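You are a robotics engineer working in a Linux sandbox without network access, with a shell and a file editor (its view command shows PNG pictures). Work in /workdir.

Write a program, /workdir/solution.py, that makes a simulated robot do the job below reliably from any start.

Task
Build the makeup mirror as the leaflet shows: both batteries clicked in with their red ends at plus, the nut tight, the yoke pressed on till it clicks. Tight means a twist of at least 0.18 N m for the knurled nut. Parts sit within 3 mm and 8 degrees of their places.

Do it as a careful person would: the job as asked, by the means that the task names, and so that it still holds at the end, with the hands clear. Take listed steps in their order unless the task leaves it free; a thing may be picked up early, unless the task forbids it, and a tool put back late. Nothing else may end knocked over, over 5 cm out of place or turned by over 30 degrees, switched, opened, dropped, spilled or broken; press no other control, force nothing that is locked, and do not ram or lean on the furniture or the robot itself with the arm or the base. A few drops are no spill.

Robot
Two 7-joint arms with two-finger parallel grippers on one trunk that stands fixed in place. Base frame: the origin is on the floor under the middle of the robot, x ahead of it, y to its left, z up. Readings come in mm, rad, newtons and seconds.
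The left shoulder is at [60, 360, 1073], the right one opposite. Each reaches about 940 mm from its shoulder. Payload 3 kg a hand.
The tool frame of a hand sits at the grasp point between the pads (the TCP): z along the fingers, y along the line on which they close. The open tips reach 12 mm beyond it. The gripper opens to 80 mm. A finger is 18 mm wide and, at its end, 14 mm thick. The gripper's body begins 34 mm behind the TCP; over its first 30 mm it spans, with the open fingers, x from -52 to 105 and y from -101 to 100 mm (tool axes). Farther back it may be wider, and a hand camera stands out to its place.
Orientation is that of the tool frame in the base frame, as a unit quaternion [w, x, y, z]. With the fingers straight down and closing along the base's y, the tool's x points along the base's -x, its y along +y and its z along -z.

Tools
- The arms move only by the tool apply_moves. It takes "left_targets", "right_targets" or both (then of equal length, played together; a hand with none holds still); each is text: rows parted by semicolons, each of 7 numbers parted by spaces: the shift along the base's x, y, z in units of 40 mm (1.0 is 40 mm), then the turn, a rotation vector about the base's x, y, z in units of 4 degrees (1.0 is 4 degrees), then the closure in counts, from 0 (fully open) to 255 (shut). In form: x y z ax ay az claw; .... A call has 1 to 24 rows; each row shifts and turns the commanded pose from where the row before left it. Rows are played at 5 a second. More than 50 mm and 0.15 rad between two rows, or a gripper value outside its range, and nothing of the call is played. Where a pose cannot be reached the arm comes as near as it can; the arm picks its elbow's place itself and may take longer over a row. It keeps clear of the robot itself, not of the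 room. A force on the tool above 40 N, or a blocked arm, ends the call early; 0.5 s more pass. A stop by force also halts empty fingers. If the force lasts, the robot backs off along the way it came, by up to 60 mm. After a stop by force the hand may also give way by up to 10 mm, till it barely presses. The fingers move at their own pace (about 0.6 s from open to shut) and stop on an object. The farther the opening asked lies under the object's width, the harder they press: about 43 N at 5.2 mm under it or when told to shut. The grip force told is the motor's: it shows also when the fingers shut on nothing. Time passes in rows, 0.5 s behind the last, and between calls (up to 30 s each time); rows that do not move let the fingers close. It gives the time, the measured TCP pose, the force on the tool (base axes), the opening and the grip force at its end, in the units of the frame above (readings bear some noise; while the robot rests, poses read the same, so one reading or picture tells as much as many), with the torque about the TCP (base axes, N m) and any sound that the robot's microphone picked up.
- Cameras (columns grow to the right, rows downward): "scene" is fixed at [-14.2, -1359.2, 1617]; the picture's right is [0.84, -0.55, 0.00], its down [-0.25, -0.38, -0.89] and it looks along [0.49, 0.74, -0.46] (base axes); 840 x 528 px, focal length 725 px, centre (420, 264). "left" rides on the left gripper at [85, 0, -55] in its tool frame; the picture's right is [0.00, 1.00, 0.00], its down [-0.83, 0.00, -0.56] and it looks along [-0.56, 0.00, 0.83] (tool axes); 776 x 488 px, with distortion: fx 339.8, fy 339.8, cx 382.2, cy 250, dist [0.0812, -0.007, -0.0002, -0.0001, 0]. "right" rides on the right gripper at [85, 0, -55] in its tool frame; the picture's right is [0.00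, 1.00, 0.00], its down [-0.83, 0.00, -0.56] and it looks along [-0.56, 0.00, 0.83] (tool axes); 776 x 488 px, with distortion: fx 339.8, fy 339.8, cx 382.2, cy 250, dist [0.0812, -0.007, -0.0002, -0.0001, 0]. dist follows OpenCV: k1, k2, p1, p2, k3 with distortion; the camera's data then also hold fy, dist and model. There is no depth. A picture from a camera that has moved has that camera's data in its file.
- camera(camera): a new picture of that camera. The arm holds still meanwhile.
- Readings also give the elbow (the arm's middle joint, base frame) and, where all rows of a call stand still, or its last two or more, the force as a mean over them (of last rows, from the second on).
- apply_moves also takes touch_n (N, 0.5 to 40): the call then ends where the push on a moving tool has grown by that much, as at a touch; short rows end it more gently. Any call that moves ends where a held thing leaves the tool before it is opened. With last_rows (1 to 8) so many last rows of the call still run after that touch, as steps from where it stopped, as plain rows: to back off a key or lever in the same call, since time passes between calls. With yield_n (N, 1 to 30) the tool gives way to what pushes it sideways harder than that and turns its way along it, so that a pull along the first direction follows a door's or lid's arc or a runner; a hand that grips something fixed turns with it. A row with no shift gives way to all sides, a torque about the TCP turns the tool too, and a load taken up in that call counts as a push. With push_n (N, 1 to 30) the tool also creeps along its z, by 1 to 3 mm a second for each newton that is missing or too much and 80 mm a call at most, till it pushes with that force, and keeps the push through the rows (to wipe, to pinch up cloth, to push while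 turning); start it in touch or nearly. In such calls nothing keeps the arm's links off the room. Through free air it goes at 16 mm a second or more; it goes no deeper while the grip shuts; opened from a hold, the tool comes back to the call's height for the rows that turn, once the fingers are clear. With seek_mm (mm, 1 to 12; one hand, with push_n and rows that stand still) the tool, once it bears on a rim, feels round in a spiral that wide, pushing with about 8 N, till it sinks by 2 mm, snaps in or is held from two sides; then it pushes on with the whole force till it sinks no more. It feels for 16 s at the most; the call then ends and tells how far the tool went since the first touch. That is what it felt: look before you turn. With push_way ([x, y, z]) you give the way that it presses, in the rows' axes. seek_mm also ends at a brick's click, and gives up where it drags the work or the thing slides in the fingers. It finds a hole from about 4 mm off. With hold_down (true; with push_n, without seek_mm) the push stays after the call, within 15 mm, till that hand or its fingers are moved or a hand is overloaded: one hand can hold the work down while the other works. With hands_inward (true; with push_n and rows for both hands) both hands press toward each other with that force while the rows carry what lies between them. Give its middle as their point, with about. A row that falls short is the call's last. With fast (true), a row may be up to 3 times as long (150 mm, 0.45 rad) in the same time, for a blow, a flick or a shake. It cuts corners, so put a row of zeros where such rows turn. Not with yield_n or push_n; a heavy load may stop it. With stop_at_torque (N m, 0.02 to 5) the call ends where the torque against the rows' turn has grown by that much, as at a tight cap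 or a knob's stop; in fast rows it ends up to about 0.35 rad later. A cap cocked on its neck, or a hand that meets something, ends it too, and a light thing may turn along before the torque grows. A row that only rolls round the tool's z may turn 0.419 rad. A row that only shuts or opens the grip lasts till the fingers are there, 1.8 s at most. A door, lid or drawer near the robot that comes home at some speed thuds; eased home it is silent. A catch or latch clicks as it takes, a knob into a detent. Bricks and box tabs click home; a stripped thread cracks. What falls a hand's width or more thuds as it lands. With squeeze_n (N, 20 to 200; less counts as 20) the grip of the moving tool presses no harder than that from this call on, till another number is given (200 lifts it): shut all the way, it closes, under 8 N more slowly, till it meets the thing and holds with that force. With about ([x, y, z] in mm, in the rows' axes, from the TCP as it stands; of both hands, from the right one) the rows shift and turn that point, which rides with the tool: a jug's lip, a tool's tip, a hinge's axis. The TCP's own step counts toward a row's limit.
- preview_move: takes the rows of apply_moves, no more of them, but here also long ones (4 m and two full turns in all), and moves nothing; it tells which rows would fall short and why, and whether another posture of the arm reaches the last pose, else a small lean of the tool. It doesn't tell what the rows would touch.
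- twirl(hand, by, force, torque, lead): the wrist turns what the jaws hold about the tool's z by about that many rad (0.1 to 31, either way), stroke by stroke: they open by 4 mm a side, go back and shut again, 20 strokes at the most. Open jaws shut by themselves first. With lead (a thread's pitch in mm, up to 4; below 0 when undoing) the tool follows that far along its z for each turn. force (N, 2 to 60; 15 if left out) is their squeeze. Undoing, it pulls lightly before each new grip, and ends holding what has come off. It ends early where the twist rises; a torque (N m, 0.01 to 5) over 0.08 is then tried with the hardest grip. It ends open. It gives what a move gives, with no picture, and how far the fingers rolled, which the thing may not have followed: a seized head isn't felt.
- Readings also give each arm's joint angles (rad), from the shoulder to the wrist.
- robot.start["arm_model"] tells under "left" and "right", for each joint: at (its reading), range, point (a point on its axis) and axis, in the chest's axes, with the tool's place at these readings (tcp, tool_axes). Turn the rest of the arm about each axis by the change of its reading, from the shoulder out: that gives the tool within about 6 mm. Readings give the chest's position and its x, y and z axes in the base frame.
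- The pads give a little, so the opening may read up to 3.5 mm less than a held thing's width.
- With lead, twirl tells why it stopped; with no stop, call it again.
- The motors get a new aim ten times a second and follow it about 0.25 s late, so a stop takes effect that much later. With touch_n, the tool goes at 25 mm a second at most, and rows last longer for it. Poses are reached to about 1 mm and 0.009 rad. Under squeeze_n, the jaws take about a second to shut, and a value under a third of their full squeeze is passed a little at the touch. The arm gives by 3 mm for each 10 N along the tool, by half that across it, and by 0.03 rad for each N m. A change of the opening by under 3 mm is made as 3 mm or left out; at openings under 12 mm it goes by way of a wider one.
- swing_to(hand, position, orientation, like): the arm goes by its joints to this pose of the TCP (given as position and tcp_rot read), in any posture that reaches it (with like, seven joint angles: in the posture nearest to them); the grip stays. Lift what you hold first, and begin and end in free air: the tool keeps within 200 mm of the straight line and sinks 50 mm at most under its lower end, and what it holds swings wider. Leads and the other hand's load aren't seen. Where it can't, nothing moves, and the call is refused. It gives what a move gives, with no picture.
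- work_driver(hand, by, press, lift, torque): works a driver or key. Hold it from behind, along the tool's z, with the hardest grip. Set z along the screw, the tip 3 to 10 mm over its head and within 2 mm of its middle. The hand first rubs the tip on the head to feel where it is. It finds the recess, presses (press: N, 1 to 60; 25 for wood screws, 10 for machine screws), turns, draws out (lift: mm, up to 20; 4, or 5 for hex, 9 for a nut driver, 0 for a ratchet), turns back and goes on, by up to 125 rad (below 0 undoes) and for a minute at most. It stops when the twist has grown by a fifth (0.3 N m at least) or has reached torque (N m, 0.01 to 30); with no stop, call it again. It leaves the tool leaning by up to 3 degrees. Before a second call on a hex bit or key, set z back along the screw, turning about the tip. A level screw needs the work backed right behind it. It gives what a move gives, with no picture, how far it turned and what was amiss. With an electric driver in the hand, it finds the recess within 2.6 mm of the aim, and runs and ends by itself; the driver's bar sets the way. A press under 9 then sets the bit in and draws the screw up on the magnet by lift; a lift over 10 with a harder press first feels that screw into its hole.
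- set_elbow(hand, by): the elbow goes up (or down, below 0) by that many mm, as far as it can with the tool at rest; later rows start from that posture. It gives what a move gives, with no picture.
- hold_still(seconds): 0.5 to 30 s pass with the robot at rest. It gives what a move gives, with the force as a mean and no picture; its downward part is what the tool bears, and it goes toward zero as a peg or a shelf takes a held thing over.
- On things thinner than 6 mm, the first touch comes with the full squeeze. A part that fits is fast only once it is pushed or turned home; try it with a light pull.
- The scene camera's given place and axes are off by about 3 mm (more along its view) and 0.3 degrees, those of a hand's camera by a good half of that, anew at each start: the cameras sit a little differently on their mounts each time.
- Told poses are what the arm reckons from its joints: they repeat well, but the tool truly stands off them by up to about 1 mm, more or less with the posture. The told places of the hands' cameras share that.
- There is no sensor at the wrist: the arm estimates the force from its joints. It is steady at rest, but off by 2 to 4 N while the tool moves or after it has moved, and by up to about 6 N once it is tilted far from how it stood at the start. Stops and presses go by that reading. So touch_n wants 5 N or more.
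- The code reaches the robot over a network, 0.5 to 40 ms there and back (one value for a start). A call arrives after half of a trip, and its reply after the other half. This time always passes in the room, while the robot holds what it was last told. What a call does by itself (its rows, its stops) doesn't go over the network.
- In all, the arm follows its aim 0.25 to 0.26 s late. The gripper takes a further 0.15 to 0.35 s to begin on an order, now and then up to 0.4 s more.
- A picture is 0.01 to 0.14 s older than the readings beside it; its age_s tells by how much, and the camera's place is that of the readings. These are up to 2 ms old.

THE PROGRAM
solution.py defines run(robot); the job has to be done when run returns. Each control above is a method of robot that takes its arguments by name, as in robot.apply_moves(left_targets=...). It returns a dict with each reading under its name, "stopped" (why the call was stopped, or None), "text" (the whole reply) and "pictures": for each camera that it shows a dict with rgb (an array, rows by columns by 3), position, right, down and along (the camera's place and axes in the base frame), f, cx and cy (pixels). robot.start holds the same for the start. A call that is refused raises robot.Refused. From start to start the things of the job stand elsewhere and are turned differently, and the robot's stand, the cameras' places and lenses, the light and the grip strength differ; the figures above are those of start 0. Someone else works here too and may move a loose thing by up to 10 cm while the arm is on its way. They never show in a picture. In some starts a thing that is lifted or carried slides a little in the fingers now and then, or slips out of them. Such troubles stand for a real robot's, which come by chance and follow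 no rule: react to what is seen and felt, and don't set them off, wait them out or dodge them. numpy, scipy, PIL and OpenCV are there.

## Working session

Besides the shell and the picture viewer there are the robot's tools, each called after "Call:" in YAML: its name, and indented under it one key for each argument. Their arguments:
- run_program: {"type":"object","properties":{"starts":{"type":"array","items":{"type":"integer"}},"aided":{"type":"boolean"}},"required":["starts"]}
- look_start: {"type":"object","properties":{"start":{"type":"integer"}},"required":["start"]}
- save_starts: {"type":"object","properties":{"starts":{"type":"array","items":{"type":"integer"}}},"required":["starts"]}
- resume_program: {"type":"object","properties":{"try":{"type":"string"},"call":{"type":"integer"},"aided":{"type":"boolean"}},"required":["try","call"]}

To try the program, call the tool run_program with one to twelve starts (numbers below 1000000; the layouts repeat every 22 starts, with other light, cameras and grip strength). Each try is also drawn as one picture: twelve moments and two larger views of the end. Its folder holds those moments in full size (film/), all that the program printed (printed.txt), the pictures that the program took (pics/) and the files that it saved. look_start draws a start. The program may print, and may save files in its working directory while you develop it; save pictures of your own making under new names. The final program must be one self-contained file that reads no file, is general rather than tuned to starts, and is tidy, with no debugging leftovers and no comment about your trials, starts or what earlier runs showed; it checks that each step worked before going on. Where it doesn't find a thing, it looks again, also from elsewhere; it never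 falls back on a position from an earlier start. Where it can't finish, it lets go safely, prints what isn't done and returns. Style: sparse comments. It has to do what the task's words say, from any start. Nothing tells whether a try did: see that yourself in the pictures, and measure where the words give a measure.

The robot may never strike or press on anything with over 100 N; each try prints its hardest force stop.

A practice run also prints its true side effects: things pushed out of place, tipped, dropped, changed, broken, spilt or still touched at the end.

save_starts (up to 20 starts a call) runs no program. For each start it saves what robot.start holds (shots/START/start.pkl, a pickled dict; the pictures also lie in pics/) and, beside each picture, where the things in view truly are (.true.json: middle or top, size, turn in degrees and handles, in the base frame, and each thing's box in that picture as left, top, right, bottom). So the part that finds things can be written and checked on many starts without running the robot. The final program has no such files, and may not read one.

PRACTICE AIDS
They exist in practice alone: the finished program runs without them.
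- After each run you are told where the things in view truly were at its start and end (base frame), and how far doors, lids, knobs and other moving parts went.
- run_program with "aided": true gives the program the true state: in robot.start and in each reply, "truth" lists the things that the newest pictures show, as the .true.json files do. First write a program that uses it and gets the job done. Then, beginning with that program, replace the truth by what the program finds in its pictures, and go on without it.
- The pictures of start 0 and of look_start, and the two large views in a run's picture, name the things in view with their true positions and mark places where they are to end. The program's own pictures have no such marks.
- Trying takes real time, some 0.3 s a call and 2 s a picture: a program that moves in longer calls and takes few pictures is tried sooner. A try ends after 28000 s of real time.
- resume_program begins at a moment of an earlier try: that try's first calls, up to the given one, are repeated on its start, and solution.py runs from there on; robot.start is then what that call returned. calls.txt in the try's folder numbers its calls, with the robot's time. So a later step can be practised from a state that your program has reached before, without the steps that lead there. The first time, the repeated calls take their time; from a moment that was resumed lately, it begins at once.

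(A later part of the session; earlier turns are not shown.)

```bash
cd /workdir; ls; ls dev dev/src; wc -l dev/src/*.py
```

```text
dev
pics
runs
shots
solution.py
start0
dev:
build.py
dv.py
ed.py
geo.py
layouts.py
lg
lib0.py
lib1.py
mc.py
mk
mont.py
off.py
refine.py
sm
src
src_v1
src_v2
src_v3
views.py
vis0.py
vis1.py

dev/src:
a2_parts.py
a_vision.py
b_arm.py
c_plan.py
d_job.py
x1.py
x2.py
z_debug.py
  104 dev/src/a2_parts.py
  427 dev/src/a_vision.py
  195 dev/src/b_arm.py
  272 dev/src/c_plan.py
  731 dev/src/d_job.py
    9 dev/src/x1.py
   15 dev/src/x2.py
   57 dev/src/z_debug.py
 1810 total
```

```bash
cd /workdir; cat dev/src/c_plan.py
```

```text
# ---------------------------------------------------------------- grips and room to move

HAND = [Box((-20.5, 20.5), (-101, 101), (-60, -34)), Box((-28, 28), (-101, 101), (-105, -60)),
        Box((-52, -20), (-17, 17), (-82, -45)), Box((78, 112), (-18, 18), (-82, -50)),
        Box((20, 55), (-9, 9), (-100, -80)), Box((55, 85), (-9, 9), (-92, -70)), Box((-48, 48), (-48, 48), (-260, -105))]
HAND_CORNERS = np.concatenate([grid_of(*box.limits) for box in HAND])
SKINS = {name: np.concatenate([solid.skin(14 if name == "leaflet" else 6) for solid in solids if solid.solid])
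         for name, solids in SOLIDS.items()}
FAR = 32.0
NOTHING = np.zeros((0, 3))
Grip = collections.namedtuple("Grip", "cost pose width fits", defaults=[True])
Plan = collections.namedtuple("Plan", "cost grip")
NO_PLAN = Plan(math.inf, None)


def distance_to(boxes, points):
    limits = np.array([box.limits for box in boxes])
    points = points[((points > limits[..., 0].min(0) - FAR) & (points < limits[..., 1].max(0) + FAR)).all(1)].T
    beyond = np.maximum(limits[..., :1] - points, points - limits[..., 1:])
    return (norm(np.maximum(beyond, 0), axis=1) + np.minimum(beyond.max(1), 0)).min(initial=FAR)


def distance_to_limb(end, direction, length, radius, points):
    points = points[points[:, 2] > end[2] - 2 * radius - FAR]
    along = np.clip((end - points) @ direction, 0, length)
    return min(norm(points - end + along[:, None] * direction, axis=1).min(initial=math.inf), end[2] - TABLE) - radius


def stand(x, y, z, rotation=np.eye(3)):
    return frame((x, y, z), rotation)


def at_height(T, z):
    return stand(*T[:2, 3], z, T[:3, :3])


def grip_at(height, lean, ahead=0.0, yaw=0.0):
    rotation = hand(yaw, lean)
    return frame(height * Z + ahead * rotation[:, 2], rotation)


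def kind(key):
    return key.rstrip(" 12")


def middle_of(name, T):
    return apply(T, SKINS[name].mean(0))


def laid_at(name, T, spot):
    """The pose with the turn of T in which a part lies on the table with its middle over a spot."""
    T = shifted(T, spot - middle_of(name, T))
    return shifted(T, (TABLE - apply(T, SKINS[name])[:, 2].min()) * Z)


@dataclass
class Part:
    """seat is the part's height in the base. grips are in the part's frame and hold for each of its turns; with those that
    fit, it can be put on. lays are its ways to lie on the table, each with the turns from which it settles into that.
    doubt is how far it may settle in the fingers."""
    seat: float
    grips: list
    turns: list
    lays: list
    doubt: tuple = (1.5, 0.5, 2.5, 1.5, 4, 1.5)


def first(option):
    return option[0]


SAME = frame()
ANY_YAW = spins(Z, range(0, 360, 15))
HALF_TURN = spins(Z, (0, 180))
ROLLED = spins(X, range(-60, 61, 5))
SIDEWAYS = frame(rotation=ON_ITS_SIDE)
TUBE_FLIP, NUT_FLIP = stand(0, 0, 24.9, turn(X, 180)), stand(0, 0, 11.9, turn(X, 180))
POST_GRIPS = [stand(68.5 * s, 13 * t, -43, hand(90 * t, lean)) for s in SIDES for t in SIDES for lean in (35, 38, 45, 52)]
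BATTERY_GRIPS = [Grip(abs(lean) / 10 + 5 * (ahead < -8) + abs(aside), grip_at(0, lean, ahead, 90) @ stand(aside, 0, 0), 49.5)
                 for lean in range(-20, 41, 10) for ahead, aside in ((-8, 0), (-12, 0), (-9, -5), (-9, 5))]
BATTERY_GRIPS += [Grip(4 + abs(x) / 10 + lean / 10, stand(x, 0, 7 + lean / 15, hand(0, lean)), 13.6, False)
                  for x in (-17, 0, 17) for lean in (0, 30)]
YOKE_GRIPS = [Grip(0, grip_at(17, 0, yaw=yaw), 20.9) for yaw in (-19, 19)]
YOKE_GRIPS += [Grip(4, shifted(grip_at(81, lean, -11, 90), 68 * s * X), 16.4, False) for s in SIDES for lean in (-45, -55)]
YOKE_GRIPS += [Grip(6, frame(spot, turn(Y, angle + other)) @ grip_at(0, -90, -5, 90), width, False) for other in (0, 180)
               for spot, angle, width in (((68, 0, 82), 0, 16.4), ((-68, 0, 82), 0, 16.4), ((0, 0, -2), 0, 20.9), ((0, 0, 10.5), 90, 20.4),
                                          (yoke_arc(45), 45, 8.5), (yoke_arc(-45), 135, 8.5))]
HEAD_GRIPS = [Grip(abs(lean) / 10 + abs(around) / 15, frame(turn(Y, around) @ (47 * Z), hand(0, lean)), 16.0)
              for lean in range(-50, 51, 10) for around in (0, 20, 40, -20, -40) if lean * around >= 0]
HEAD_GRIPS += [Grip(12, frame(rotation=turn(X, 90)) @ spin @ stand(x, 0, z, hand(yaw, lean)), 14.6, False) for spin in HALF_TURN
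               for x, z, yaw, lean in ((73.8, 7.8, 0, 45), (68.5, 5.5, 0, 0), (68.5, 5.5, 180, 0))]
PARTS = {
    "base": Part(0, [Grip(lean / 10, grip_at(84, lean), 11.8) for lean in (0, 15, 30, 45)], ANY_YAW, [(SAME, ANY_YAW)]),
    "battery": Part(27, BATTERY_GRIPS, HALF_TURN, [(SAME, ROLLED)], (0.8, 0.5, 1.5, 2, 2, 2)),
    "cover": Part(16, [Grip((lean - 42) / 3, shifted(grip_at(43.5, lean), 1.3 * X), 26.6) for lean in (42, 47)]
                  + [Grip(3, grip_at(41, lean), 26.6, False) for lean in (0, 20)], ANY_YAW, [(SAME, ANY_YAW)]),
    "column": Part(55, [Grip(lean / 10, grip_at(24 + lean / 15, lean), 21.1) for lean in (0, 15, 30)]
                   + [Grip(8, grip_at(16, lean, -8), 21.1) for lean in (-45, -55)] + [Grip(8, grip_at(13, -89, -4), 21.1, False)],
                   ANY_YAW + [TUBE_FLIP @ spin for spin in ANY_YAW], [(SAME, ANY_YAW), (SIDEWAYS, ANY_YAW)]),
    "nut": Part(80, [Grip(abs(lean) / 10 + 4 * (lean < 0), grip_at(14 + abs(lean) / 15, lean), 31.0) for lean in (0, 15, 30, -27)]
                + [Grip(8, grip_at(7, lean, -10), 31.0) for lean in (-45, -55)] + [Grip(8, grip_at(6, -90, -4), 31.0, False)],
                ANY_YAW + [NUT_FLIP @ spin for spin in ANY_YAW],
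                [(SAME, ANY_YAW), (SIDEWAYS, [tip @ spin for tip in spins(Y, (0, -12, 12)) for spin in ANY_YAW]), (NUT_FLIP, ANY_YAW)]),
    "yoke": Part(94, YOKE_GRIPS, HALF_TURN, [(SAME, HALF_TURN), (frame(rotation=turn(X, 91.4)), HALF_TURN)], (1.5, 0.5, 2.5, 2, 4, 3)),
    "head": Part(179, HEAD_GRIPS, HALF_TURN, [(frame(rotation=R), HALF_TURN) for R in (turn(Y, 45), turn(Y, -45), turn(X, 90))]),
}


def hold_of(name, grip):
    """The part's pose in the hand. The column's ends are alike: its top is the one toward the hand."""
    hold = inv(grip)
    return hold @ TUBE_FLIP if name == "column" and hold[2, 2] > 0 else hold


class Table:
    """What is known to lie where, and what the hands can do there."""

    def __init__(self):
        self.loose, self.fitted, self.failed_grips, self.wall, self.views = {}, [], [], 480.0, []

    @property
    def base(self):
        return self.loose["base"]

    def has(self, name):
        return any(name == fitted for fitted, _ in self.fitted)

    def obstacles(self, *without):
        things = [(kind(key), T) for key, T in self.loose.items() if key not in without]
        if "base" in self.loose and "base" not in without:
            things += [(name, self.base @ T) for name, T in self.fitted]
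        return np.concatenate([apply(T, SKINS[name]) for name, T in things] + [np.zeros((1, 3))])

    def room(self, arm, T, width, points, gripped=NOTHING):
        """The least gap between the arm and the points, the table or the wall; only the fingers may touch gripped."""
        local, corners = apply(inv(T), points), apply(T, HAND_CORNERS)
        wrist, forearm, pin, _, _ = arm.posture(T)
        tips = apply(T, mirrored((9, width / 2 + 14, 12)))
        return min(distance_to(HAND, np.r_[local, apply(inv(T), gripped)]), distance_to(fingers(width), local),
                   distance_to_limb(wrist, forearm, 250, 70, points), distance_to_limb(wrist + 70 * pin, forearm, 120, 60, points),
                   corners[:, 2].min() - TABLE, 4 * (tips[:, 2].min() - TABLE), self.wall - corners[:, 1].max(), self.wall - wrist[1] - 130)

    def effort(self, arm, T, width, points, gripped=NOTHING, grace=0):
        """The cost of coming down to a pose; infinite where it is out of reach or in the way of something."""
        if T[2, 2] > -0.45:
            return math.inf
        slack = min(arm.slack(T), arm.slack(shifted(T, 70 * Z)))
        room = math.inf if slack >= -2 * grace else -math.inf
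        for up in (0, 12, 30, 55):
            if room >= -grace:
                room = min(room, self.room(arm, shifted(T, up * Z), width, points, gripped))
        if room < -grace:
            return math.inf
        return 4 * math.exp(-slack / 15) + 8 * math.exp(-room / 4) + abs(arm.posture(T).roll - arm.posture(arm.pose).roll) / 400

    def widest(self, arm, poses, width, points):
        """The widest opening round a part's width for which the fingers have room at the poses."""
        openings = [min(OPEN, width + extra) for extra in (OPEN, 28, 17, 9)]
        return next((opening for opening in openings if all(self.room(arm, T, opening, points) > 3 for T in poses)), openings[-1])

    def grips_on(self, arm, key, T, fitting=False):
        """The grips that a hand can take on a part that lies at T, with all their costs."""
        name, points, grips = kind(key), self.obstacles(key), []
        gripped = apply(T, SKINS[name])
        for grip in PARTS[name].grips:
            turned = []
            for spin in PARTS[name].turns if grip.fits or not fitting else ():
                pose = T @ spin @ grip.pose
                if pose[2, 2] < -0.5 and abs(pose[2, 1]) < 0.4:
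                    cost = grip.cost + 20 * abs(pose[2, 1]) + self.effort(arm, pose, grip.width + 9, points, gripped)
                    cost += sum(6 * math.exp(-sum(gap(pose, failed)) / 20) for failed in self.failed_grips)
                    turned.append(grip._replace(cost=cost, pose=spin @ grip.pose))
            grips += sorted(turned, key=first)[:5]
        return [grip for grip in grips if grip.cost < math.inf]

    def placings(self, arm, hold, width, targets, points, grace=0):
        """(cost, target) for the targets at which a part that is held so can be let go, the easiest first."""
        options = [(self.effort(arm, target @ inv(hold), width + 8, points, grace=grace), target) for target in targets]
        return sorted((option for option in options if option[0] < math.inf), key=first)

    def plan_move(self, arm, key, T, grips, targets):
        """The easiest of the grips on a part at T that also serves to put it at one of the targets."""
        points, queue = self.obstacles(key), [(grip.cost + 4, grip, None) for grip in grips]
        while queue:
            queue.sort(key=first)
            cost, grip, goal = queue.pop(0)
            if goal is None:
                hold = hold_of(kind(key), grip.pose)
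                queue += [(grip.cost + more, grip, target @ inv(hold)) for more, target in self.placings(arm, hold, grip.width, targets, points)[:2]]
            elif arm.reaches(T @ grip.pose, goal):
                log('plan', arm.side, key, '%.1f' % cost, 'w', grip.width, *['yaw %.0f tilt %.0f' % (tilt_and_yaw(H)[1], np.degrees(norm(tilt_and_yaw(H)[0]))) for H in (T @ grip.pose, goal)])  #D
                return Plan(cost, grip)
        return NO_PLAN

    def gauge(self, arm, load):
        """A function that tells the clearance of the hand, and of the held part's skin if there is one, at a pose."""
        points, width = self.obstacles(), OPEN if load is None else arm.width
        nearby = cKDTree(points)

        def clearance(T):
            room = min(self.room(arm, T, width, points), arm.slack(T) + 25)
            if load is None:
                return room
            carried = apply(T, load)
            return min(room, nearby.query(carried, distance_upper_bound=2 * FAR)[0].min() / 1.6, carried[:, 2].min() - TABLE)

        return clearance

    def plan_way(self, arm, goal, load=None):
        """Poses that lead to the goal over what is in the way; a load goes no higher than it must, and not toward the table's edge."""
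        start, clearance, ways = arm.pose, self.gauge(arm, load), []

        def clear_height(T):
            heights, rooms = (max(T[2, 3], TABLE + 165) if load is None else TABLE + 35) + np.arange(0, 330, 15), []
            while len(rooms) < len(heights) and max(rooms, default=0) <= 16:
                rooms.append(clearance(at_height(T, heights[len(rooms)])))
            return heights[np.argmax(rooms)]

        def drawn_in(T, by):
            x, y, z = T[:3, 3] + by * unit((arm.shoulder - T[:3, 3]) * (1, 1, 0))
            return stand(x if load is None else max(x, min(T[0, 3], 590)), y, z, T[:3, :3])

        for other_way, inward in itertools.product((False, True), (0, 70, 140)):
            near, far = drawn_in(start, inward), drawn_in(goal, inward)
            track = arm.route(near, far, 30, other_way)
            track = [start] + (arm.route(start, near, 30) + track + arm.route(far, goal, 30) if inward else track)
            heights, index = np.array([clear_height(T) for T in track]), np.arange(len(track))
            heights[[0, -1]] = np.maximum(heights[[0, -1]], (start[2, 3], goal[2, 3]))
            heights = (heights - 30 * np.maximum(abs(index - index[:, None]) - 1, 0)).max(1)
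            track = [at_height(T, height) for T, height in zip(track, heights)]
            up, down = (arm.route(a, b) if gap(a, b)[0] > 0.01 else [] for a, b in ((start, track[0]), (track[-1], goal)))
            poses = up + track[1:] + down
            least, misses = min(map(clearance, track)), arm.misses(poses)
            if least > 12 and not misses:
                log('way', other_way, inward, round(least), heights[::2].round())  #D
                return poses
            if least > 0 and 0 not in misses:
                ways.append((least - 5 * len(misses), poses))
        if not ways:
            raise Trouble("there is no free way")
        log('way poor', [round(way[0]) for way in ways])  #D
        return max(ways, key=first)[1]

    def is_bare(self, spot, radius, nearby):
        """Whether a round spot is on the table, with no other thing on it."""
        if nearby.query(spot[:2])[0] < radius:
            return False
        edge = ring(radius, TABLE, 16) + (*spot[:2], 0)
        return all(any(view.sample("no wood", point[None]) < 0.5 for view in self.views if view.sees(point[None])[0])
                   for point in edge[edge[:, 0] < 600])

    def places(self, key, near, spare=20):
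        """(pose, ways to let go) for laying a part on bare table, the nearest spots first."""
        name, taken, nearby = kind(key), [], cKDTree(self.obstacles(key)[:, :2])
        radius = max(30, norm(SKINS[name] - SKINS[name].mean(0), axis=1).max()) + spare
        spots = grid_of(range(500, 821, 15), range(-520, 300, 15), 0)
        for spot in spots[np.argsort(norm((spots - near)[:, :2], axis=1))]:
            in_reach = norm((spot - self.right.shoulder)[:2]) < (830 if name == "cover" else 760)
            if in_reach and all(norm(spot - old) > 45 for old in taken) and self.is_bare(spot, radius, nearby):
                taken.append(spot)
                for lay, turns in PARTS[name].lays:
                    for spin in spins(Z, (0,) if turns is ANY_YAW and abs(lay[2, 2]) > 0.99 else range(0, 360, 45)):
                        yield laid_at(name, spin @ lay, spot), [laid_at(name, spin @ lay @ each, spot) for each in turns]

    def find_wall(self):
        """The wall on the left runs along the table's edge."""
        view, ys = self.views[0], np.arange(380, 700, 5)
        wood = [y for y in ys if view.sample("wood", grid_of(range(620, 800, 15), y, TABLE)) > 0.5]
        self.wall = max(wood, default=440) + 20.0
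        log('wall', self.wall)  #D
```

```bash
cd /workdir; cat dev/src/d_job.py
```

```text
# ---------------------------------------------------------------- looking

LOOKOUTS = {"left": (150,), "right": (-130, -460)}
PARKED = {"left": stand(530, 150, 1380, hand(0)), "right": stand(500, -480, 1120, hand(0))}
BATTERIES = "battery 1", "battery 2"


class Watcher(Table):
    """Moves the cameras about and keeps track of the things."""

    def __init__(self, robot):
        super().__init__()
        self.robot = robot
        self.left, self.right = Arm(robot, "left"), Arm(robot, "right")
        self.arm, self.lost = self.left, set()
        self.held = self.grip = self.hold = self.first_hold = None

    def use(self, arm):
        if arm is not self.arm:
            self.park()
            self.arm = arm

    def park(self):
        self.arm.opening = OPEN
        self.travel(PARKED[self.arm.side])

    @property
    def load(self):
        return apply(self.hold, SKINS[kind(self.held)]) if self.held else None

    def travel(self, goal):
        poses = self.plan_way(self.arm, goal, self.load)
        poses = drop_test(self, poses)  #D
        stopped = poses and self.arm.play(poses)
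        if stopped:
            raise Trouble(stopped)
        if max(gap(self.arm.pose, goal)) > 3:
            self.arm.go(goal)

    def survey(self):
        self.views = []
        for arm in (self.left, self.right):
            self.use(arm)
            pictures = [self.robot.start["pictures"][arm.side]]
            for y in LOOKOUTS[arm.side]:
                arm.go(stand(570, y, 1030, hand(0, 12)))
                pictures.insert(0, arm.look().picture)
            for picture in pictures[::-1]:
                if not arm.calibrated:
                    arm.calibrate(picture)
            self.views += [arm.view_of(picture) for picture in pictures]
            arm.wood = wood_colour(arm.view_of(pictures[0]))
        self.find_wall()
        for name, stance in LAID_OUT.items():
            found = sightings(name, [stance], self.views)
            for i, key in enumerate(BATTERIES if name == "battery" else (name,)):
                if i < len(found):
                    self.note(key, found[i])
                elif name != "leaflet":
                    self.lost.add(key)
            if found and name in ("leaflet", "base", "head", "yoke"):
                for view in self.views:
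                    view.cover.append((SOLIDS[name], found[0]))
        if not self.lost.intersection(BATTERIES):
            first, second = (self.loose[key] for key in BATTERIES)
            self.loose["battery rest"] = frame((first + second)[:3, 3] / 2, first[:3, :3])

    def note(self, key, T):
        on_rest = key in ("yoke", "head") and T[2, 2] > 0.99 and abs((T - LAID_OUT[key].pose)[2, 3]) < 5
        for each in (key, key + " rest") if on_rest else (key,):
            self.loose[each] = T
            self.lost.discard(each)
        note_pose('note', key, T, self.robot)  #D

    def look(self):
        view = self.arm.look()
        if self.held:
            self.check_hold(view)
        return view

    def check_hold(self, view):
        """Measures how the part lies in the fingers, also if it has slid down in them, and hides it in the view."""
        name = kind(self.held)
        if abs(self.arm.width - self.grip.width) > 3:
            raise Trouble(f"the {name} slipped out")
        solids, doubt, expected = SOLIDS[name], np.array(PARTS[name].doubt), view.tool @ self.first_hold
        T, share = fit(solids, expected, [view], doubt, view.tool, 12)
        slides = [fit(solids, shifted(expected, -drop * Z), [view], doubt * (1.5, 1, 1.5, 1, 2, 1), view.tool, 30)[0] for drop in (4, 11, 18, 25)]
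        slid, slid_share = max((fit(solids, slid, [view], doubt, view.tool) for slid in slides), key=lambda option: option[1])
        log('hold', name, '%.2f %.2f' % (share, slid_share), f1(six_of(inv(view.tool) @ T @ inv(self.first_hold))), f1(six_of(inv(view.tool) @ slid @ inv(self.first_hold))))  #D
        note_fit(name, view, expected, T, share)  #D
        if slid_share > share + 0.1:
            T, share = slid, slid_share
        if share > 0.3:
            self.hold = inv(view.tool) @ T
            if max(gap(self.hold, self.first_hold)) > 4:
                self.first_hold = self.hold
        note_pose('held', name, view.tool @ self.hold, self.robot)  #D
        view.cover.append((solids, view.tool @ self.hold))

    def look_at(self, point, distance, bearing=0, slanted=False):
        """Takes a picture of a point from about that far and that side; gives None where the arm has no room for it."""
        arm, points = self.arm, self.obstacles()
        tries = [(1, 20), (1, 5), (1, -10), (1.3, 5), (1.3, -10), (1.3, -25), (1.8, -25)]
        for farther, lean in [(1, -5)] * slanted + tries:
            T = frame(rotation=hand(heading(point - arm.shoulder) + bearing, lean))
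            T = shifted(T, point - apply(T @ arm.mount, farther * distance * np.array([0, -0.1, 1])))
            if arm.slack(T) > 10 and self.room(arm, T, OPEN, points) > 25:
                arm.opening = OPEN
                self.travel(T)
                return self.look()
        return None

    def model(self, key):
        """A thing's solids; the base's include what is fitted on it, as far as that shows."""
        if key != "base":
            return SOLIDS[kind(key)] + HEAD * (key == "head rest" and "head" in self.loose)
        solids = BASE[:1] + ROD if self.has("cover") else BASE
        if self.has("cover") and not self.has("yoke"):
            solids = solids + BLADE
        return solids + [solid.raised(T[2, 3]) for name, T in self.fitted if name not in ("battery", "head") for solid in SOLIDS[name]]

    def find(self, key):
        """Looks for a thing however it lies: first where it was, then all over the table, and from several sides."""
        self.use(self.right)
        name, stances, below = kind(key), FALLEN[kind(key)], 0
        if key == "base" and self.has("cover"):
            name, stances, below = "cover", [Stance(COVER_COLOURS, on_table(PARTS["cover"].seat))], PARTS["cover"].seat
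        known = [(kind(other), T) for other, T in self.loose.items() if other not in self.lost]
        if "base" not in self.lost:
            known += [(other, self.base @ T) for other, T in self.fitted]
        spots = [(*self.loose[key][:2, 3], TABLE)] if key in self.loose else []
        spots += [(700, y, TABLE) for y in (-100, -450, 220)]
        for bearing, spot in itertools.product((0, 70, -70), np.array(spots)):
            views = [view for view in (self.look_at(spot, 330, bearing), self.look_at(spot, 330, bearing + 60, True)) if view]
            for view in views:
                view.cover += [(SOLIDS[other], T) for other, T in known if other in ("leaflet", "head", "yoke", "column", name)]
            for T in sightings(name, stances, views, [(v - 270, v + 270) for v in spot[:2]])[:3] if views else ():
                if all(norm(middle_of(name, T) - middle_of(name, taken)) > 10 for other, taken in known if other == name):
                    if self.confirm(key, shifted(T, -below * Z), views, bearing - 60):
                        return
        raise Trouble(f"the {kind(key)} was not found")

    def confirm(self, key, T, views, bearing):
        """Takes a closer look at a sighting from another side, and notes its pose if it holds."""
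        before, self.loose[key] = self.loose.get(key), T
        middle = middle_of(kind(key), T)
        close = self.look_at(middle, 220, bearing, True) or self.look_at(middle, 220)
        if close:
            flat, leaning = (fit(self.model(key), T, [close] + views, spread, frame(middle), 14) for spread in (ON_TABLE, ANYHOW))
            log('confirm %.2f %.2f' % (flat[1], leaning[1]))  #D
            leans = norm(six_of(leaning[0] @ inv(T))[3:5]) > 4 and leaning[1] > flat[1] + 0.03
            T, share = leaning if leans and key not in ("base", "head rest") else flat
            note_fit(key, close, self.loose[key], T, share)  #D
            if share > 0.4:
                self.note(key, levelled(kind(key), T))
                return True
        del self.loose[key]
        if before is not None:
            self.loose[key] = before
        return False

    def locate(self, keys):
        for key in self.lost.intersection(keys):
            self.find(key)

    def measure(self, key, view, limit, spread=ON_TABLE):
        """Refits a loose thing in a view, where it is expected within the limit."""
        before = self.loose[key]
        T, share = fit(self.model(key), before, [view], np.array(spread), upright_pivot(before), 14)
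        note_fit(key, view, before, T, share, self.model(key))  #D
        note_pose('measure %.2f' % share, key, T, self.robot)  #D
        if share < 0.38 or norm(T[:3, 3] - before[:3, 3]) > limit:
            self.lost.add(key)
            raise Trouble(f"the {kind(key)} is not where it was")
        self.loose[key] = T

    def check_base(self, view):
        self.measure("base", view, 12, (2.5, 2.5, 1, 0.2, 0.2, 1.5))

    def turn_by_marks(self, views):
        T = fit(BASE[:2], self.base, views, ON_TABLE, search=14)[0]
        marks = grid_of((36, 38.7, 41.5), (-SLOT, SLOT), 16)
        return [(views[-1].sample("red", apply(T @ spin, marks)), T @ spin) for spin in spins(Z, range(0, 360, 2))]

    def turn_by_shape(self, views):
        shape = [solid.raised(PARTS["yoke"].seat) for solid in YOKE] if self.has("yoke") else BLADE
        fits = [fit(shape, self.base @ spin, views, np.array([1, 1, 1, 0.1, 0.1, 8]), shifted(self.base, 108 * Z), 6)
                for spin in spins(Z, range(-90, 90, 10))]
        return [(share, frame(self.base[:3, 3], turn(Z, heading(T[:, 0])))) for T, share in fits]

    def read_base(self):
        """Finds the base's exact place and turn: by its plus marks, else by the blade or the yoke."""
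        self.use(self.right)
        self.locate(["base"])
        covered, views = self.has("cover"), []
        height, distance = (150, 250) if self.has("yoke") else (108, 85) if covered else (20, 250)
        for bearing in (0, 70, 180, -70):
            view = self.look_at(apply(self.base, height * Z), distance, bearing)
            if view is None:
                continue
            views.append(view)
            if covered:
                self.check_base(view)
            if len(views) > covered:
                merit, T = max(self.turn_by_shape(views) if covered else self.turn_by_marks(views), key=lambda option: option[0])
                note_pose('turn %.2f' % merit, 'base', T, self.robot)  #D
                if merit > 0.35:
                    self.loose["base"] = T
                    return self.check_base(view)
        self.lost.add("base")
        raise Trouble("the base's turn was not seen")

    def lies_on(self, key, seat, above=3.5):
        """Whether a loose part was last seen at a seat in the base, or up to that much above it."""
        if key not in self.loose or key in self.lost:
            return False
        name = kind(key)
        T = inv(self.base @ seat) @ self.loose[key]
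        T = T @ TUBE_FLIP if name == "column" and T[2, 2] < 0 else T
        axes = (0,) if name == "battery" else (2,) if name in ROUND else (0, 2)
        return norm(T[:2, 3]) < 6 and -6 < T[2, 3] < above and all(T[i, i] > math.cos(math.radians(7)) for i in axes)

    def check_seat(self, key, seat, view):
        """Makes sure by sight that a part which was let go is at its seat."""
        name = kind(key)
        if name != "cover":
            view.cover.append((SOLIDS[name], self.base @ seat))
            self.check_base(view)
            view.cover.pop()
        expected = self.base @ seat
        view.cover.append((ROD + BLADE, self.base))
        aside = 4 if name == "cover" else 1
        T, share = fit(SOLIDS[name], expected, [view], np.array([aside, aside, 3, 2, 2, 2]), search=14)
        note_fit(name, view, expected, T, share)  #D
        log('seat', name, '%.2f' % share, f1(six_of(inv(expected) @ T)))  #D
        if share < 0.38:
            self.lost.add(key)
            raise Trouble(f"the {name} is not on the base")
        if name == "cover" and norm((T - expected)[:3, 3]) < 15:
            self.loose["base"] = shifted(self.base, (T - expected)[:3, 3] * (1, 1, 0))
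        self.note(key, T)
        if not self.lies_on(key, seat):
            raise Trouble(f"the {name} is not seated")

    def count_in(self, key, seat):
        del self.loose[key]
        self.fitted.append((kind(key), seat))
        self.right.clicked = False


# ---------------------------------------------------------------- handling

class Handler(Watcher):
    """Takes, carries and sets down the parts."""

    def follow(self, key, pose, view, limit):
        """Measures a thing anew, and moves a hand pose along with it."""
        before = self.loose[key]
        self.measure(key, view, limit)
        spun = turn(Z, 0 if key in ROUND and abs(before[2, 2]) > 0.99 else six_of(self.loose[key] @ inv(before))[5])
        return frame(spun @ (pose - before)[:3, 3] + (*self.loose[key][:2, 3], before[2, 3]), spun @ pose[:3, :3])

    def pick(self, key, grip):
        arm, name, points = self.arm, kind(key), self.obstacles(key)
        pose = self.loose[key] @ grip.pose
        arm.opening = self.widest(arm, [shifted(pose, up * Z) for up in (22, 45, 70, 100)], grip.width, points)
        self.travel(shifted(pose, 70 * Z))
        pose = self.follow(key, pose, arm.look(), 15)
        arm.go(shifted(pose, 22 * Z), step=20)
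        pose = self.follow(key, pose, arm.look(), 4)
        arm.jaws(min(grip.width + 28, self.widest(arm, [pose, shifted(pose, 11 * Z)], grip.width, points)))
        self.lost.add(key)
        self.failed_grips.append(pose)
        arm.go(pose, step=5, within=1.2, touch_n=10)
        width = arm.jaws(0)
        if abs(width - grip.width) > 2:
            raise Trouble(f"the grip on the {name} failed")
        self.failed_grips.pop()
        self.lost.discard(key)
        hold = hold_of(name, inv(self.loose.pop(key)) @ pose)
        if name == "yoke" and grip.fits:
            # The pads settle on the nearest flats of the hub.
            askew = wrap(2 * heading(hold[:, 0])) / 2
            hold = frame(rotation=turn(Z, math.copysign(11.25, askew) - askew)) @ hold
        self.held, self.grip, self.hold, self.first_hold, arm.clicked = key, grip._replace(width=width), hold, hold, False
        arm.rise(25, 10)
        self.look()
        if (arm.pose @ hold)[2, 3] - (arm.pose @ self.hold)[2, 3] > 10 and grip.fits:
            arm.lower(25, 7)
            self.release(18)
            raise Trouble(f"the {name} slid in the fingers")

    def release(self, extra):
        """Lets go; the part counts as lost till it has been seen again."""
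        key, self.held = self.held, None
        self.loose[key] = self.arm.pose @ self.hold
        self.lost.add(key)
        self.arm.jaws(min(OPEN, self.grip.width + extra))
        return key

    def set_in(self, pose, slack=6):
< truncated lines 305-416 >
...      for distance, aside in itertools.product(range(30, 221, 15), (0, -25, 25, -50, 50)):
            goal = shifted(rest, distance * turn(Z, aside) @ inward)
            swept = np.concatenate([apply(shifted(rest, k * (goal - rest)[:3, 3]), SKINS["head rest"]) for k in (0.3, 0.65, 1)])
            if nearby.query(swept[:, :2])[0].min() > 12 and self.plan_slide(goal)[0] < math.inf:
                self.loose["head rest"] = goal
                cost = self.plan_fetch("head", goal, targets).cost
                self.loose["head rest"] = rest
                if cost < 9:
                    log('rest goes by', distance, aside)  #D
                    return self.slide_rest(goal)
        raise Trouble("the head is out of reach")

    def fetch(self, keys, seats):
        """Has the right hand take one of the parts, so that it can be put at one of the seats in the base."""
        targets = [self.base @ seat for seat in seats]
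        if self.held:
            self.look()
            if self.arm is self.right and self.grip.fits and self.choose(targets) is not None:
                return
            self.put_aside()
        self.locate(keys)
        for moves_left in (3, 2, 1, 0):
            self.use(self.right)
            (_, grip), key = min(((self.plan_fetch(key, self.loose[key], targets), key) for key in keys), key=lambda option: option[0].cost)
            if grip:
                return self.pick(key, grip)
            if moves_left and key == "head" and gap(self.loose[key], self.loose["head rest"])[0] < 5:
                self.pull_rest(targets)
            elif moves_left:
                self.bring_closer(key, targets)
        raise Trouble(f"the {kind(key)} cannot be gripped where it is")

    def align(self, seats, above, aside=0.0):
        """Brings the held part exactly over one of its seats, that much above it; gives the seat and the hand's pose there.

        On the way it stops higher up, and that far aside, to see the base."""
        arm, name, clearance = self.arm, kind(self.held), self.gauge(self.arm, self.load)

        def lookout(pose):
            return shifted(pose, (above + 22) * Z - aside * unit(pose[:3, 0] * (1, 1, 0)))

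        targets = [self.base @ seat for seat in seats]
        target = self.choose([T for T in targets if not aside or clearance(lookout(T @ inv(self.hold))) > 20] or targets)
        if target is None:
            raise Trouble(f"the {name} cannot be put on as it is held")
        seat, pose, off = inv(self.base) @ target, target @ inv(self.hold), (arm.pose @ self.hold - target)[:3, 3]
        if name in ROUND and norm(off[:2]) < 5 and off[2] < above - 8:
            return seat, shifted(arm.pose, -off[2] * Z)
        for _ in range(3):
            self.travel(lookout(pose))
            self.check_base(self.look())
            before, pose = pose, self.base @ seat @ inv(self.hold)
            if max(gap(before, pose)) < 5:
                break
        arm.go(shifted(pose, (above + 22) * Z), step=20)
        arm.go(shifted(pose, (above + 8) * Z), step=20, touch_n=10)
        arm.go(shifted(pose, above * Z), step=20, within=1.0, touch_n=10)
        return seat, pose

    def press_home(self, over):
        """Presses with the shut fingertips, which touch the part at that pose; tells whether it clicked."""
        arm = self.right
        if norm((arm.pose - over)[:3, 3]) > 25:
            arm.opening = 40
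            self.travel(shifted(over, 30 * Z))
        else:
            arm.rise(max(10, over[2, 3] - arm.pose[2, 3] + 5))
        arm.go(shifted(over, 11 * Z), within=1)
        arm.jaws(0)
        arm.lower(14, 6, 2)
        arm.press()
        log('click', arm.clicked, 'height %.1f' % (arm.pose[2, 3] - over[2, 3]))  #D
        arm.rise(15)
        return arm.clicked

    def recover(self):
        """Frees the hand after a mishap, and notes a part that it has lost."""
        arm = self.arm
        arm.reading = self.robot.hold_still(seconds=1.0)
        if self.held and abs(arm.width - self.grip.width) > 3:
            key = self.release(0)
            self.loose[key] = frame((*self.loose[key][:2, 3], TABLE))
        if not self.held:
            arm.jaws(min(OPEN, arm.width + 14))
        if arm.pose[2, 3] < TABLE + 260:
            arm.move(shifted(arm.pose, (10 if self.held in ROUND else 30) * Z), 10)

    def let_go(self):
        """Empties the hand: onto a free place if it can, else onto whatever is below."""
        try:
            self.put_aside()
        except Trouble:
            self.recover()
        if self.held:
            self.arm.lower(self.arm.pose[2, 3] - TABLE, 7)
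            self.release(18)
            self.arm.rise(45)


# ---------------------------------------------------------------- the steps

PITCH = 1.75
TWIST = 0.32


class Job(Handler):
    def __init__(self, robot):
        super().__init__(robot)
        self.rest_home = None

    def handy(self, T, points, spare):
        """Whether the right hand can do all the work on a base that stands there."""
        arm, radial = self.right, heading(T[:3, 3] - self.right.shoulder)
        poses = [stand(*T[:2, 3], TABLE + height, hand(radial)) for height in (90, 270)]
        if not self.has("cover"):
            poses += [T @ stand(0, side * SLOT, height) @ grip_at(0, 10, -8, 90 * side) for side in SIDES for height in (38, 90)]
        if min(map(arm.slack, poses)) < spare:
            return False
        poses += [stand(*T[:2, 3], TABLE + 94, hand(radial + yaw)) for yaw in range(-100, 201, 30)]
        return all(self.room(arm, pose, 60, points) > spare for pose in poses)

    def set_base(self):
        """Reads the base, and shifts or turns it a little where the hand could not work on it."""
        if self.held:
            self.put_aside()
        self.read_base()
        points, base = self.obstacles("base"), self.base
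        if self.handy(base, points, 3) or self.has("cover"):
            return
        nearby = cKDTree(points[:, :2])
        for x, y, angle in sorted(grid_of(range(-160, 161, 10), range(-160, 161, 10), range(-45, 46, 5)), key=lambda v: norm(v * (1, 1, 1.5))):
            place = frame(base[:3, 3] + (x, y, 0), turn(Z, angle) @ base[:3, :3])
            if nearby.query(place[:2, 3])[0] > 75 and self.handy(place, points, 16) and self.is_bare(place[:3, 3], 75, nearby):
                log('base goes by', x, y, angle)  #D
                grip = self.plan_fetch("base", base, [place]).grip
                if grip:
                    self.pick("base", grip)
                    self.put_down(place, [place])
                    return self.read_base()
                break
        raise Trouble("the base is out of reach")

    def put_battery(self):
        arm, keys = self.right, [key for key in BATTERIES if key in self.loose or key in self.lost or key == self.held]
        taken = [T[1, 3] for name, T in self.fitted if name == "battery"]
        slots = [stand(0, y, PARTS["battery"].seat) for y in (-SLOT, SLOT) if y not in taken]
        if not self.held:
            self.locate(keys)
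        key, slot = next(((key, slot) for key in keys for slot in slots if self.lies_on(key, slot, 9)), (None, None))
        if key is None:
            seats = [shifted(slot, 11 * Z) @ spin for slot in slots for spin in ROLLED]
            self.fetch(keys, seats)
            slot = stand(0, self.align(seats, 5)[0][1, 3].round(), PARTS["battery"].seat)
            arm.lower(14, 6, 2)
            key = self.release(8)
        self.press_home(self.base @ slot @ grip_at(7, 10, -12, math.copysign(90, slot[1, 3])))
        arm.opening = OPEN
        arm.rise(50)
        view = arm.look()
        self.check_seat(key, slot, view)
        minus, plus = (view.sample("red", apply(self.base @ slot, grid_of((15 * end, 19 * end), 0, 0))) for end in SIDES)
        log('red ends', f2((minus, plus)))  #D
        if minus > plus + 0.3:
            self.lost.add(key)
            raise Trouble("the battery lies the wrong way round")
        self.count_in(key, slot)

    def thread_on(self, name):
        """Lowers the cover, the column or the nut over the rod; the nut stays on top of the thread."""
        arm, height = self.right, PARTS[name].seat + (10 if name == "nut" else 0)
        seat = stand(0, 0, height)
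        self.locate([name])
        if not self.lies_on(name, seat):
            seats = [seat @ spin for spin in ANY_YAW]
            self.fetch([name], seats)
            pose = self.align(seats, 113 - height, 110 if name == "cover" else 0)[1]
            self.set_in(pose)
            if name == "nut" and arm.pose[2, 3] < pose[2, 3] - 4.5:
                # Only its underside catches on the thread.
                self.hold = self.first_hold = self.hold @ NUT_FLIP
                arm.rise(36, 6)
                raise Trouble("the nut is upside down")
            self.release(18)
            arm.rise(124 - height)
            arm.jaws(OPEN)
        self.check_seat(name, seat, arm.look())
        self.count_in(name, seat)

    def stroke_nut(self, yaw, firmly):
        """Turns the nut by one stroke of the wrist; gives the angle and whether the twist stopped it."""
        arm, nut = self.right, self.fitted[-1][1]
        arm.spin((yaw - tilt_and_yaw(arm.pose)[1] + 20) % 360 - 20)
        arm.go(stand(*self.base[:2, 3], TABLE + nut[2, 3] + 14, hand(yaw)), within=1)
        if abs(arm.jaws(0) - PARTS["nut"].grips[0].width) > 2.5:
            raise Trouble("the grip on the nut failed")
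        start = tilt_and_yaw(arm.pose)[1]
        stopped = arm.spin(-280, 5, stop_at_torque=TWIST, push_n=20, push_way=[0, 0, -1]) if firmly else arm.spin(-280)
        angle = (start - tilt_and_yaw(arm.pose)[1] + 20) % 360 - 20
        nut[2, 3] = max(PARTS["nut"].seat, nut[2, 3] - PITCH * angle / 360)
        arm.jaws(44)
        log('turned %.0f' % angle, 'to %.1f' % nut[2, 3])  #D
        if stopped and "torque" not in stopped:
            raise Trouble(stopped)
        return angle, bool(stopped)

    def screw_nut(self):
        """Runs the nut down, then turns it, with the base pressed down, till the twist stops two strokes running."""
        arm, nut, seat = self.right, self.fitted[-1][1], PARTS["nut"].seat
        yaw = heading(self.base[:3, 3] - arm.shoulder) - arm.roll_range[0] - 20
        arm.opening = 44
        self.travel(stand(*self.base[:2, 3], TABLE + 140, hand(yaw)))
        self.check_base(arm.look())
        note_nut(self)  #D
        while nut[2, 3] > seat + 2.4:
            self.stroke_nut(yaw, False)
        stopped = tight = False
        for _ in range(7):
            stopped_before, (angle, stopped) = stopped, self.stroke_nut(yaw, True)
            tight = stopped_before and stopped and angle < 45
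            if tight:
                break
        arm.rise(45)
        arm.jaws(OPEN)
        view = arm.look()
        note_nut(self)  #D
        self.check_base(view)
        fits = [fit(NUT, self.base @ stand(0, 0, seat + up), [view], np.array([0.5, 0.5, 3, 0.5, 0.5, 0.1])) for up in (0, 5, 10)]
        height = (inv(self.base) @ max(fits, key=lambda option: option[1])[0])[2, 3]
        log('nut height %.1f' % height, 'tight', tight)  #D
        if height > seat + 3:
            nut[2, 3] = height
        if height > seat + 3 or not tight:
            raise Trouble("the nut is not tight")

    def put_yoke(self):
        arm, seats = self.right, [shifted(spin, PARTS["yoke"].seat * Z) for spin in HALF_TURN]
        if not self.held:
            self.locate(["yoke"])
        seat = next((seat for seat in seats if self.lies_on("yoke", seat, 6)), None)
        if seat is None:
            self.fetch(["yoke"], seats)
            seat, pose = self.align(seats, 19)
            self.set_in(pose)
            self.release(18)
            self.loose["base"] = shifted(self.base, (arm.pose - pose)[:3, 3] * (0.5, 0.5, 0))
        overs = [self.base @ seat @ grip_at(32.5, 0, yaw=yaw) for yaw in (-21, 21, 159, 201)]
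        clicked = self.press_home(min((over for over in overs if arm.slack(over) > -10), key=lambda over: gap(over, arm.pose)[1], default=overs[0]))
        arm.rise(70)
        arm.jaws(OPEN)
        self.check_seat("yoke", seat, arm.look())
        if not clicked:
            raise Trouble("the yoke did not click")
        self.count_in("yoke", seat)

    def put_head(self):
        arm, seats = self.right, [shifted(spin, PARTS["head"].seat * Z) for spin in HALF_TURN]
        self.locate(["head"])
        seat = next((seat for seat in seats if self.lies_on("head", seat)), None)
        if seat is None:
            self.fetch(["head"], seats)
            seat, pose = self.align(seats, 20)
            self.set_in(pose, 4)
            self.release(30)
            arm.rise(45)
            arm.jaws(OPEN)
        self.check_seat("head", seat, arm.look())
        self.count_in("head", seat)

    def put_rest_back(self):
        if self.rest_home is not None:
            self.locate(["head rest"])
            if self.loose["head rest"][:3, 0] @ self.rest_home[:3, 0] < 0:
                self.rest_home = self.rest_home @ HALF_TURN[1]
            self.slide_rest(self.rest_home)
            distance, angle = gap(self.loose["head rest"], self.rest_home)
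            if distance > 25 or angle > 15:
                raise Trouble("the head's rest is not back in its place")

    def attempt(self, title, step):
        """Tries a step till it works, freeing the hand and looking again after each mishap."""
        for _ in range(10):
            try:
                if "base" in self.lost and step != self.set_base:
                    self.set_base()
                step()
                return True
            except (Trouble, self.robot.Refused) as trouble:
                print(f"{title}: {str(trouble)[:70]}")
                log('TROUBLE', title, trouble)  #D
                self.recover()
        return False

    def steps(self):
        return [("looking over the table", self.survey), ("readying the base", self.set_base),
                ("the first battery", self.put_battery), ("the second battery", self.put_battery),
                *[(f"the {name}", functools.partial(self.thread_on, name)) for name in ROUND],
                ("tightening the nut", self.screw_nut), ("reading the blade", self.read_base), ("the yoke", self.put_yoke),
                ("the mirror head", self.put_head), ("putting the head's rest back", self.put_rest_back)]


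def work(job, steps):
    try:
        while steps and job.attempt(*steps[0]):
            save_state(job, steps[0][0])  #D
            steps.pop(0)
    except Exception as error:
        print(f"{steps[0][0]}: {error!r}")
        log(traceback.format_exc())  #D
    if steps:
        save_state(job, 'gave up')  #D
        print("Not done:", ", ".join(title for title, _ in steps))
    else:
        print("The mirror is built.")
    if job.held:
        job.attempt("letting go", job.let_go)
    job.attempt("clearing the hand", job.park)
```

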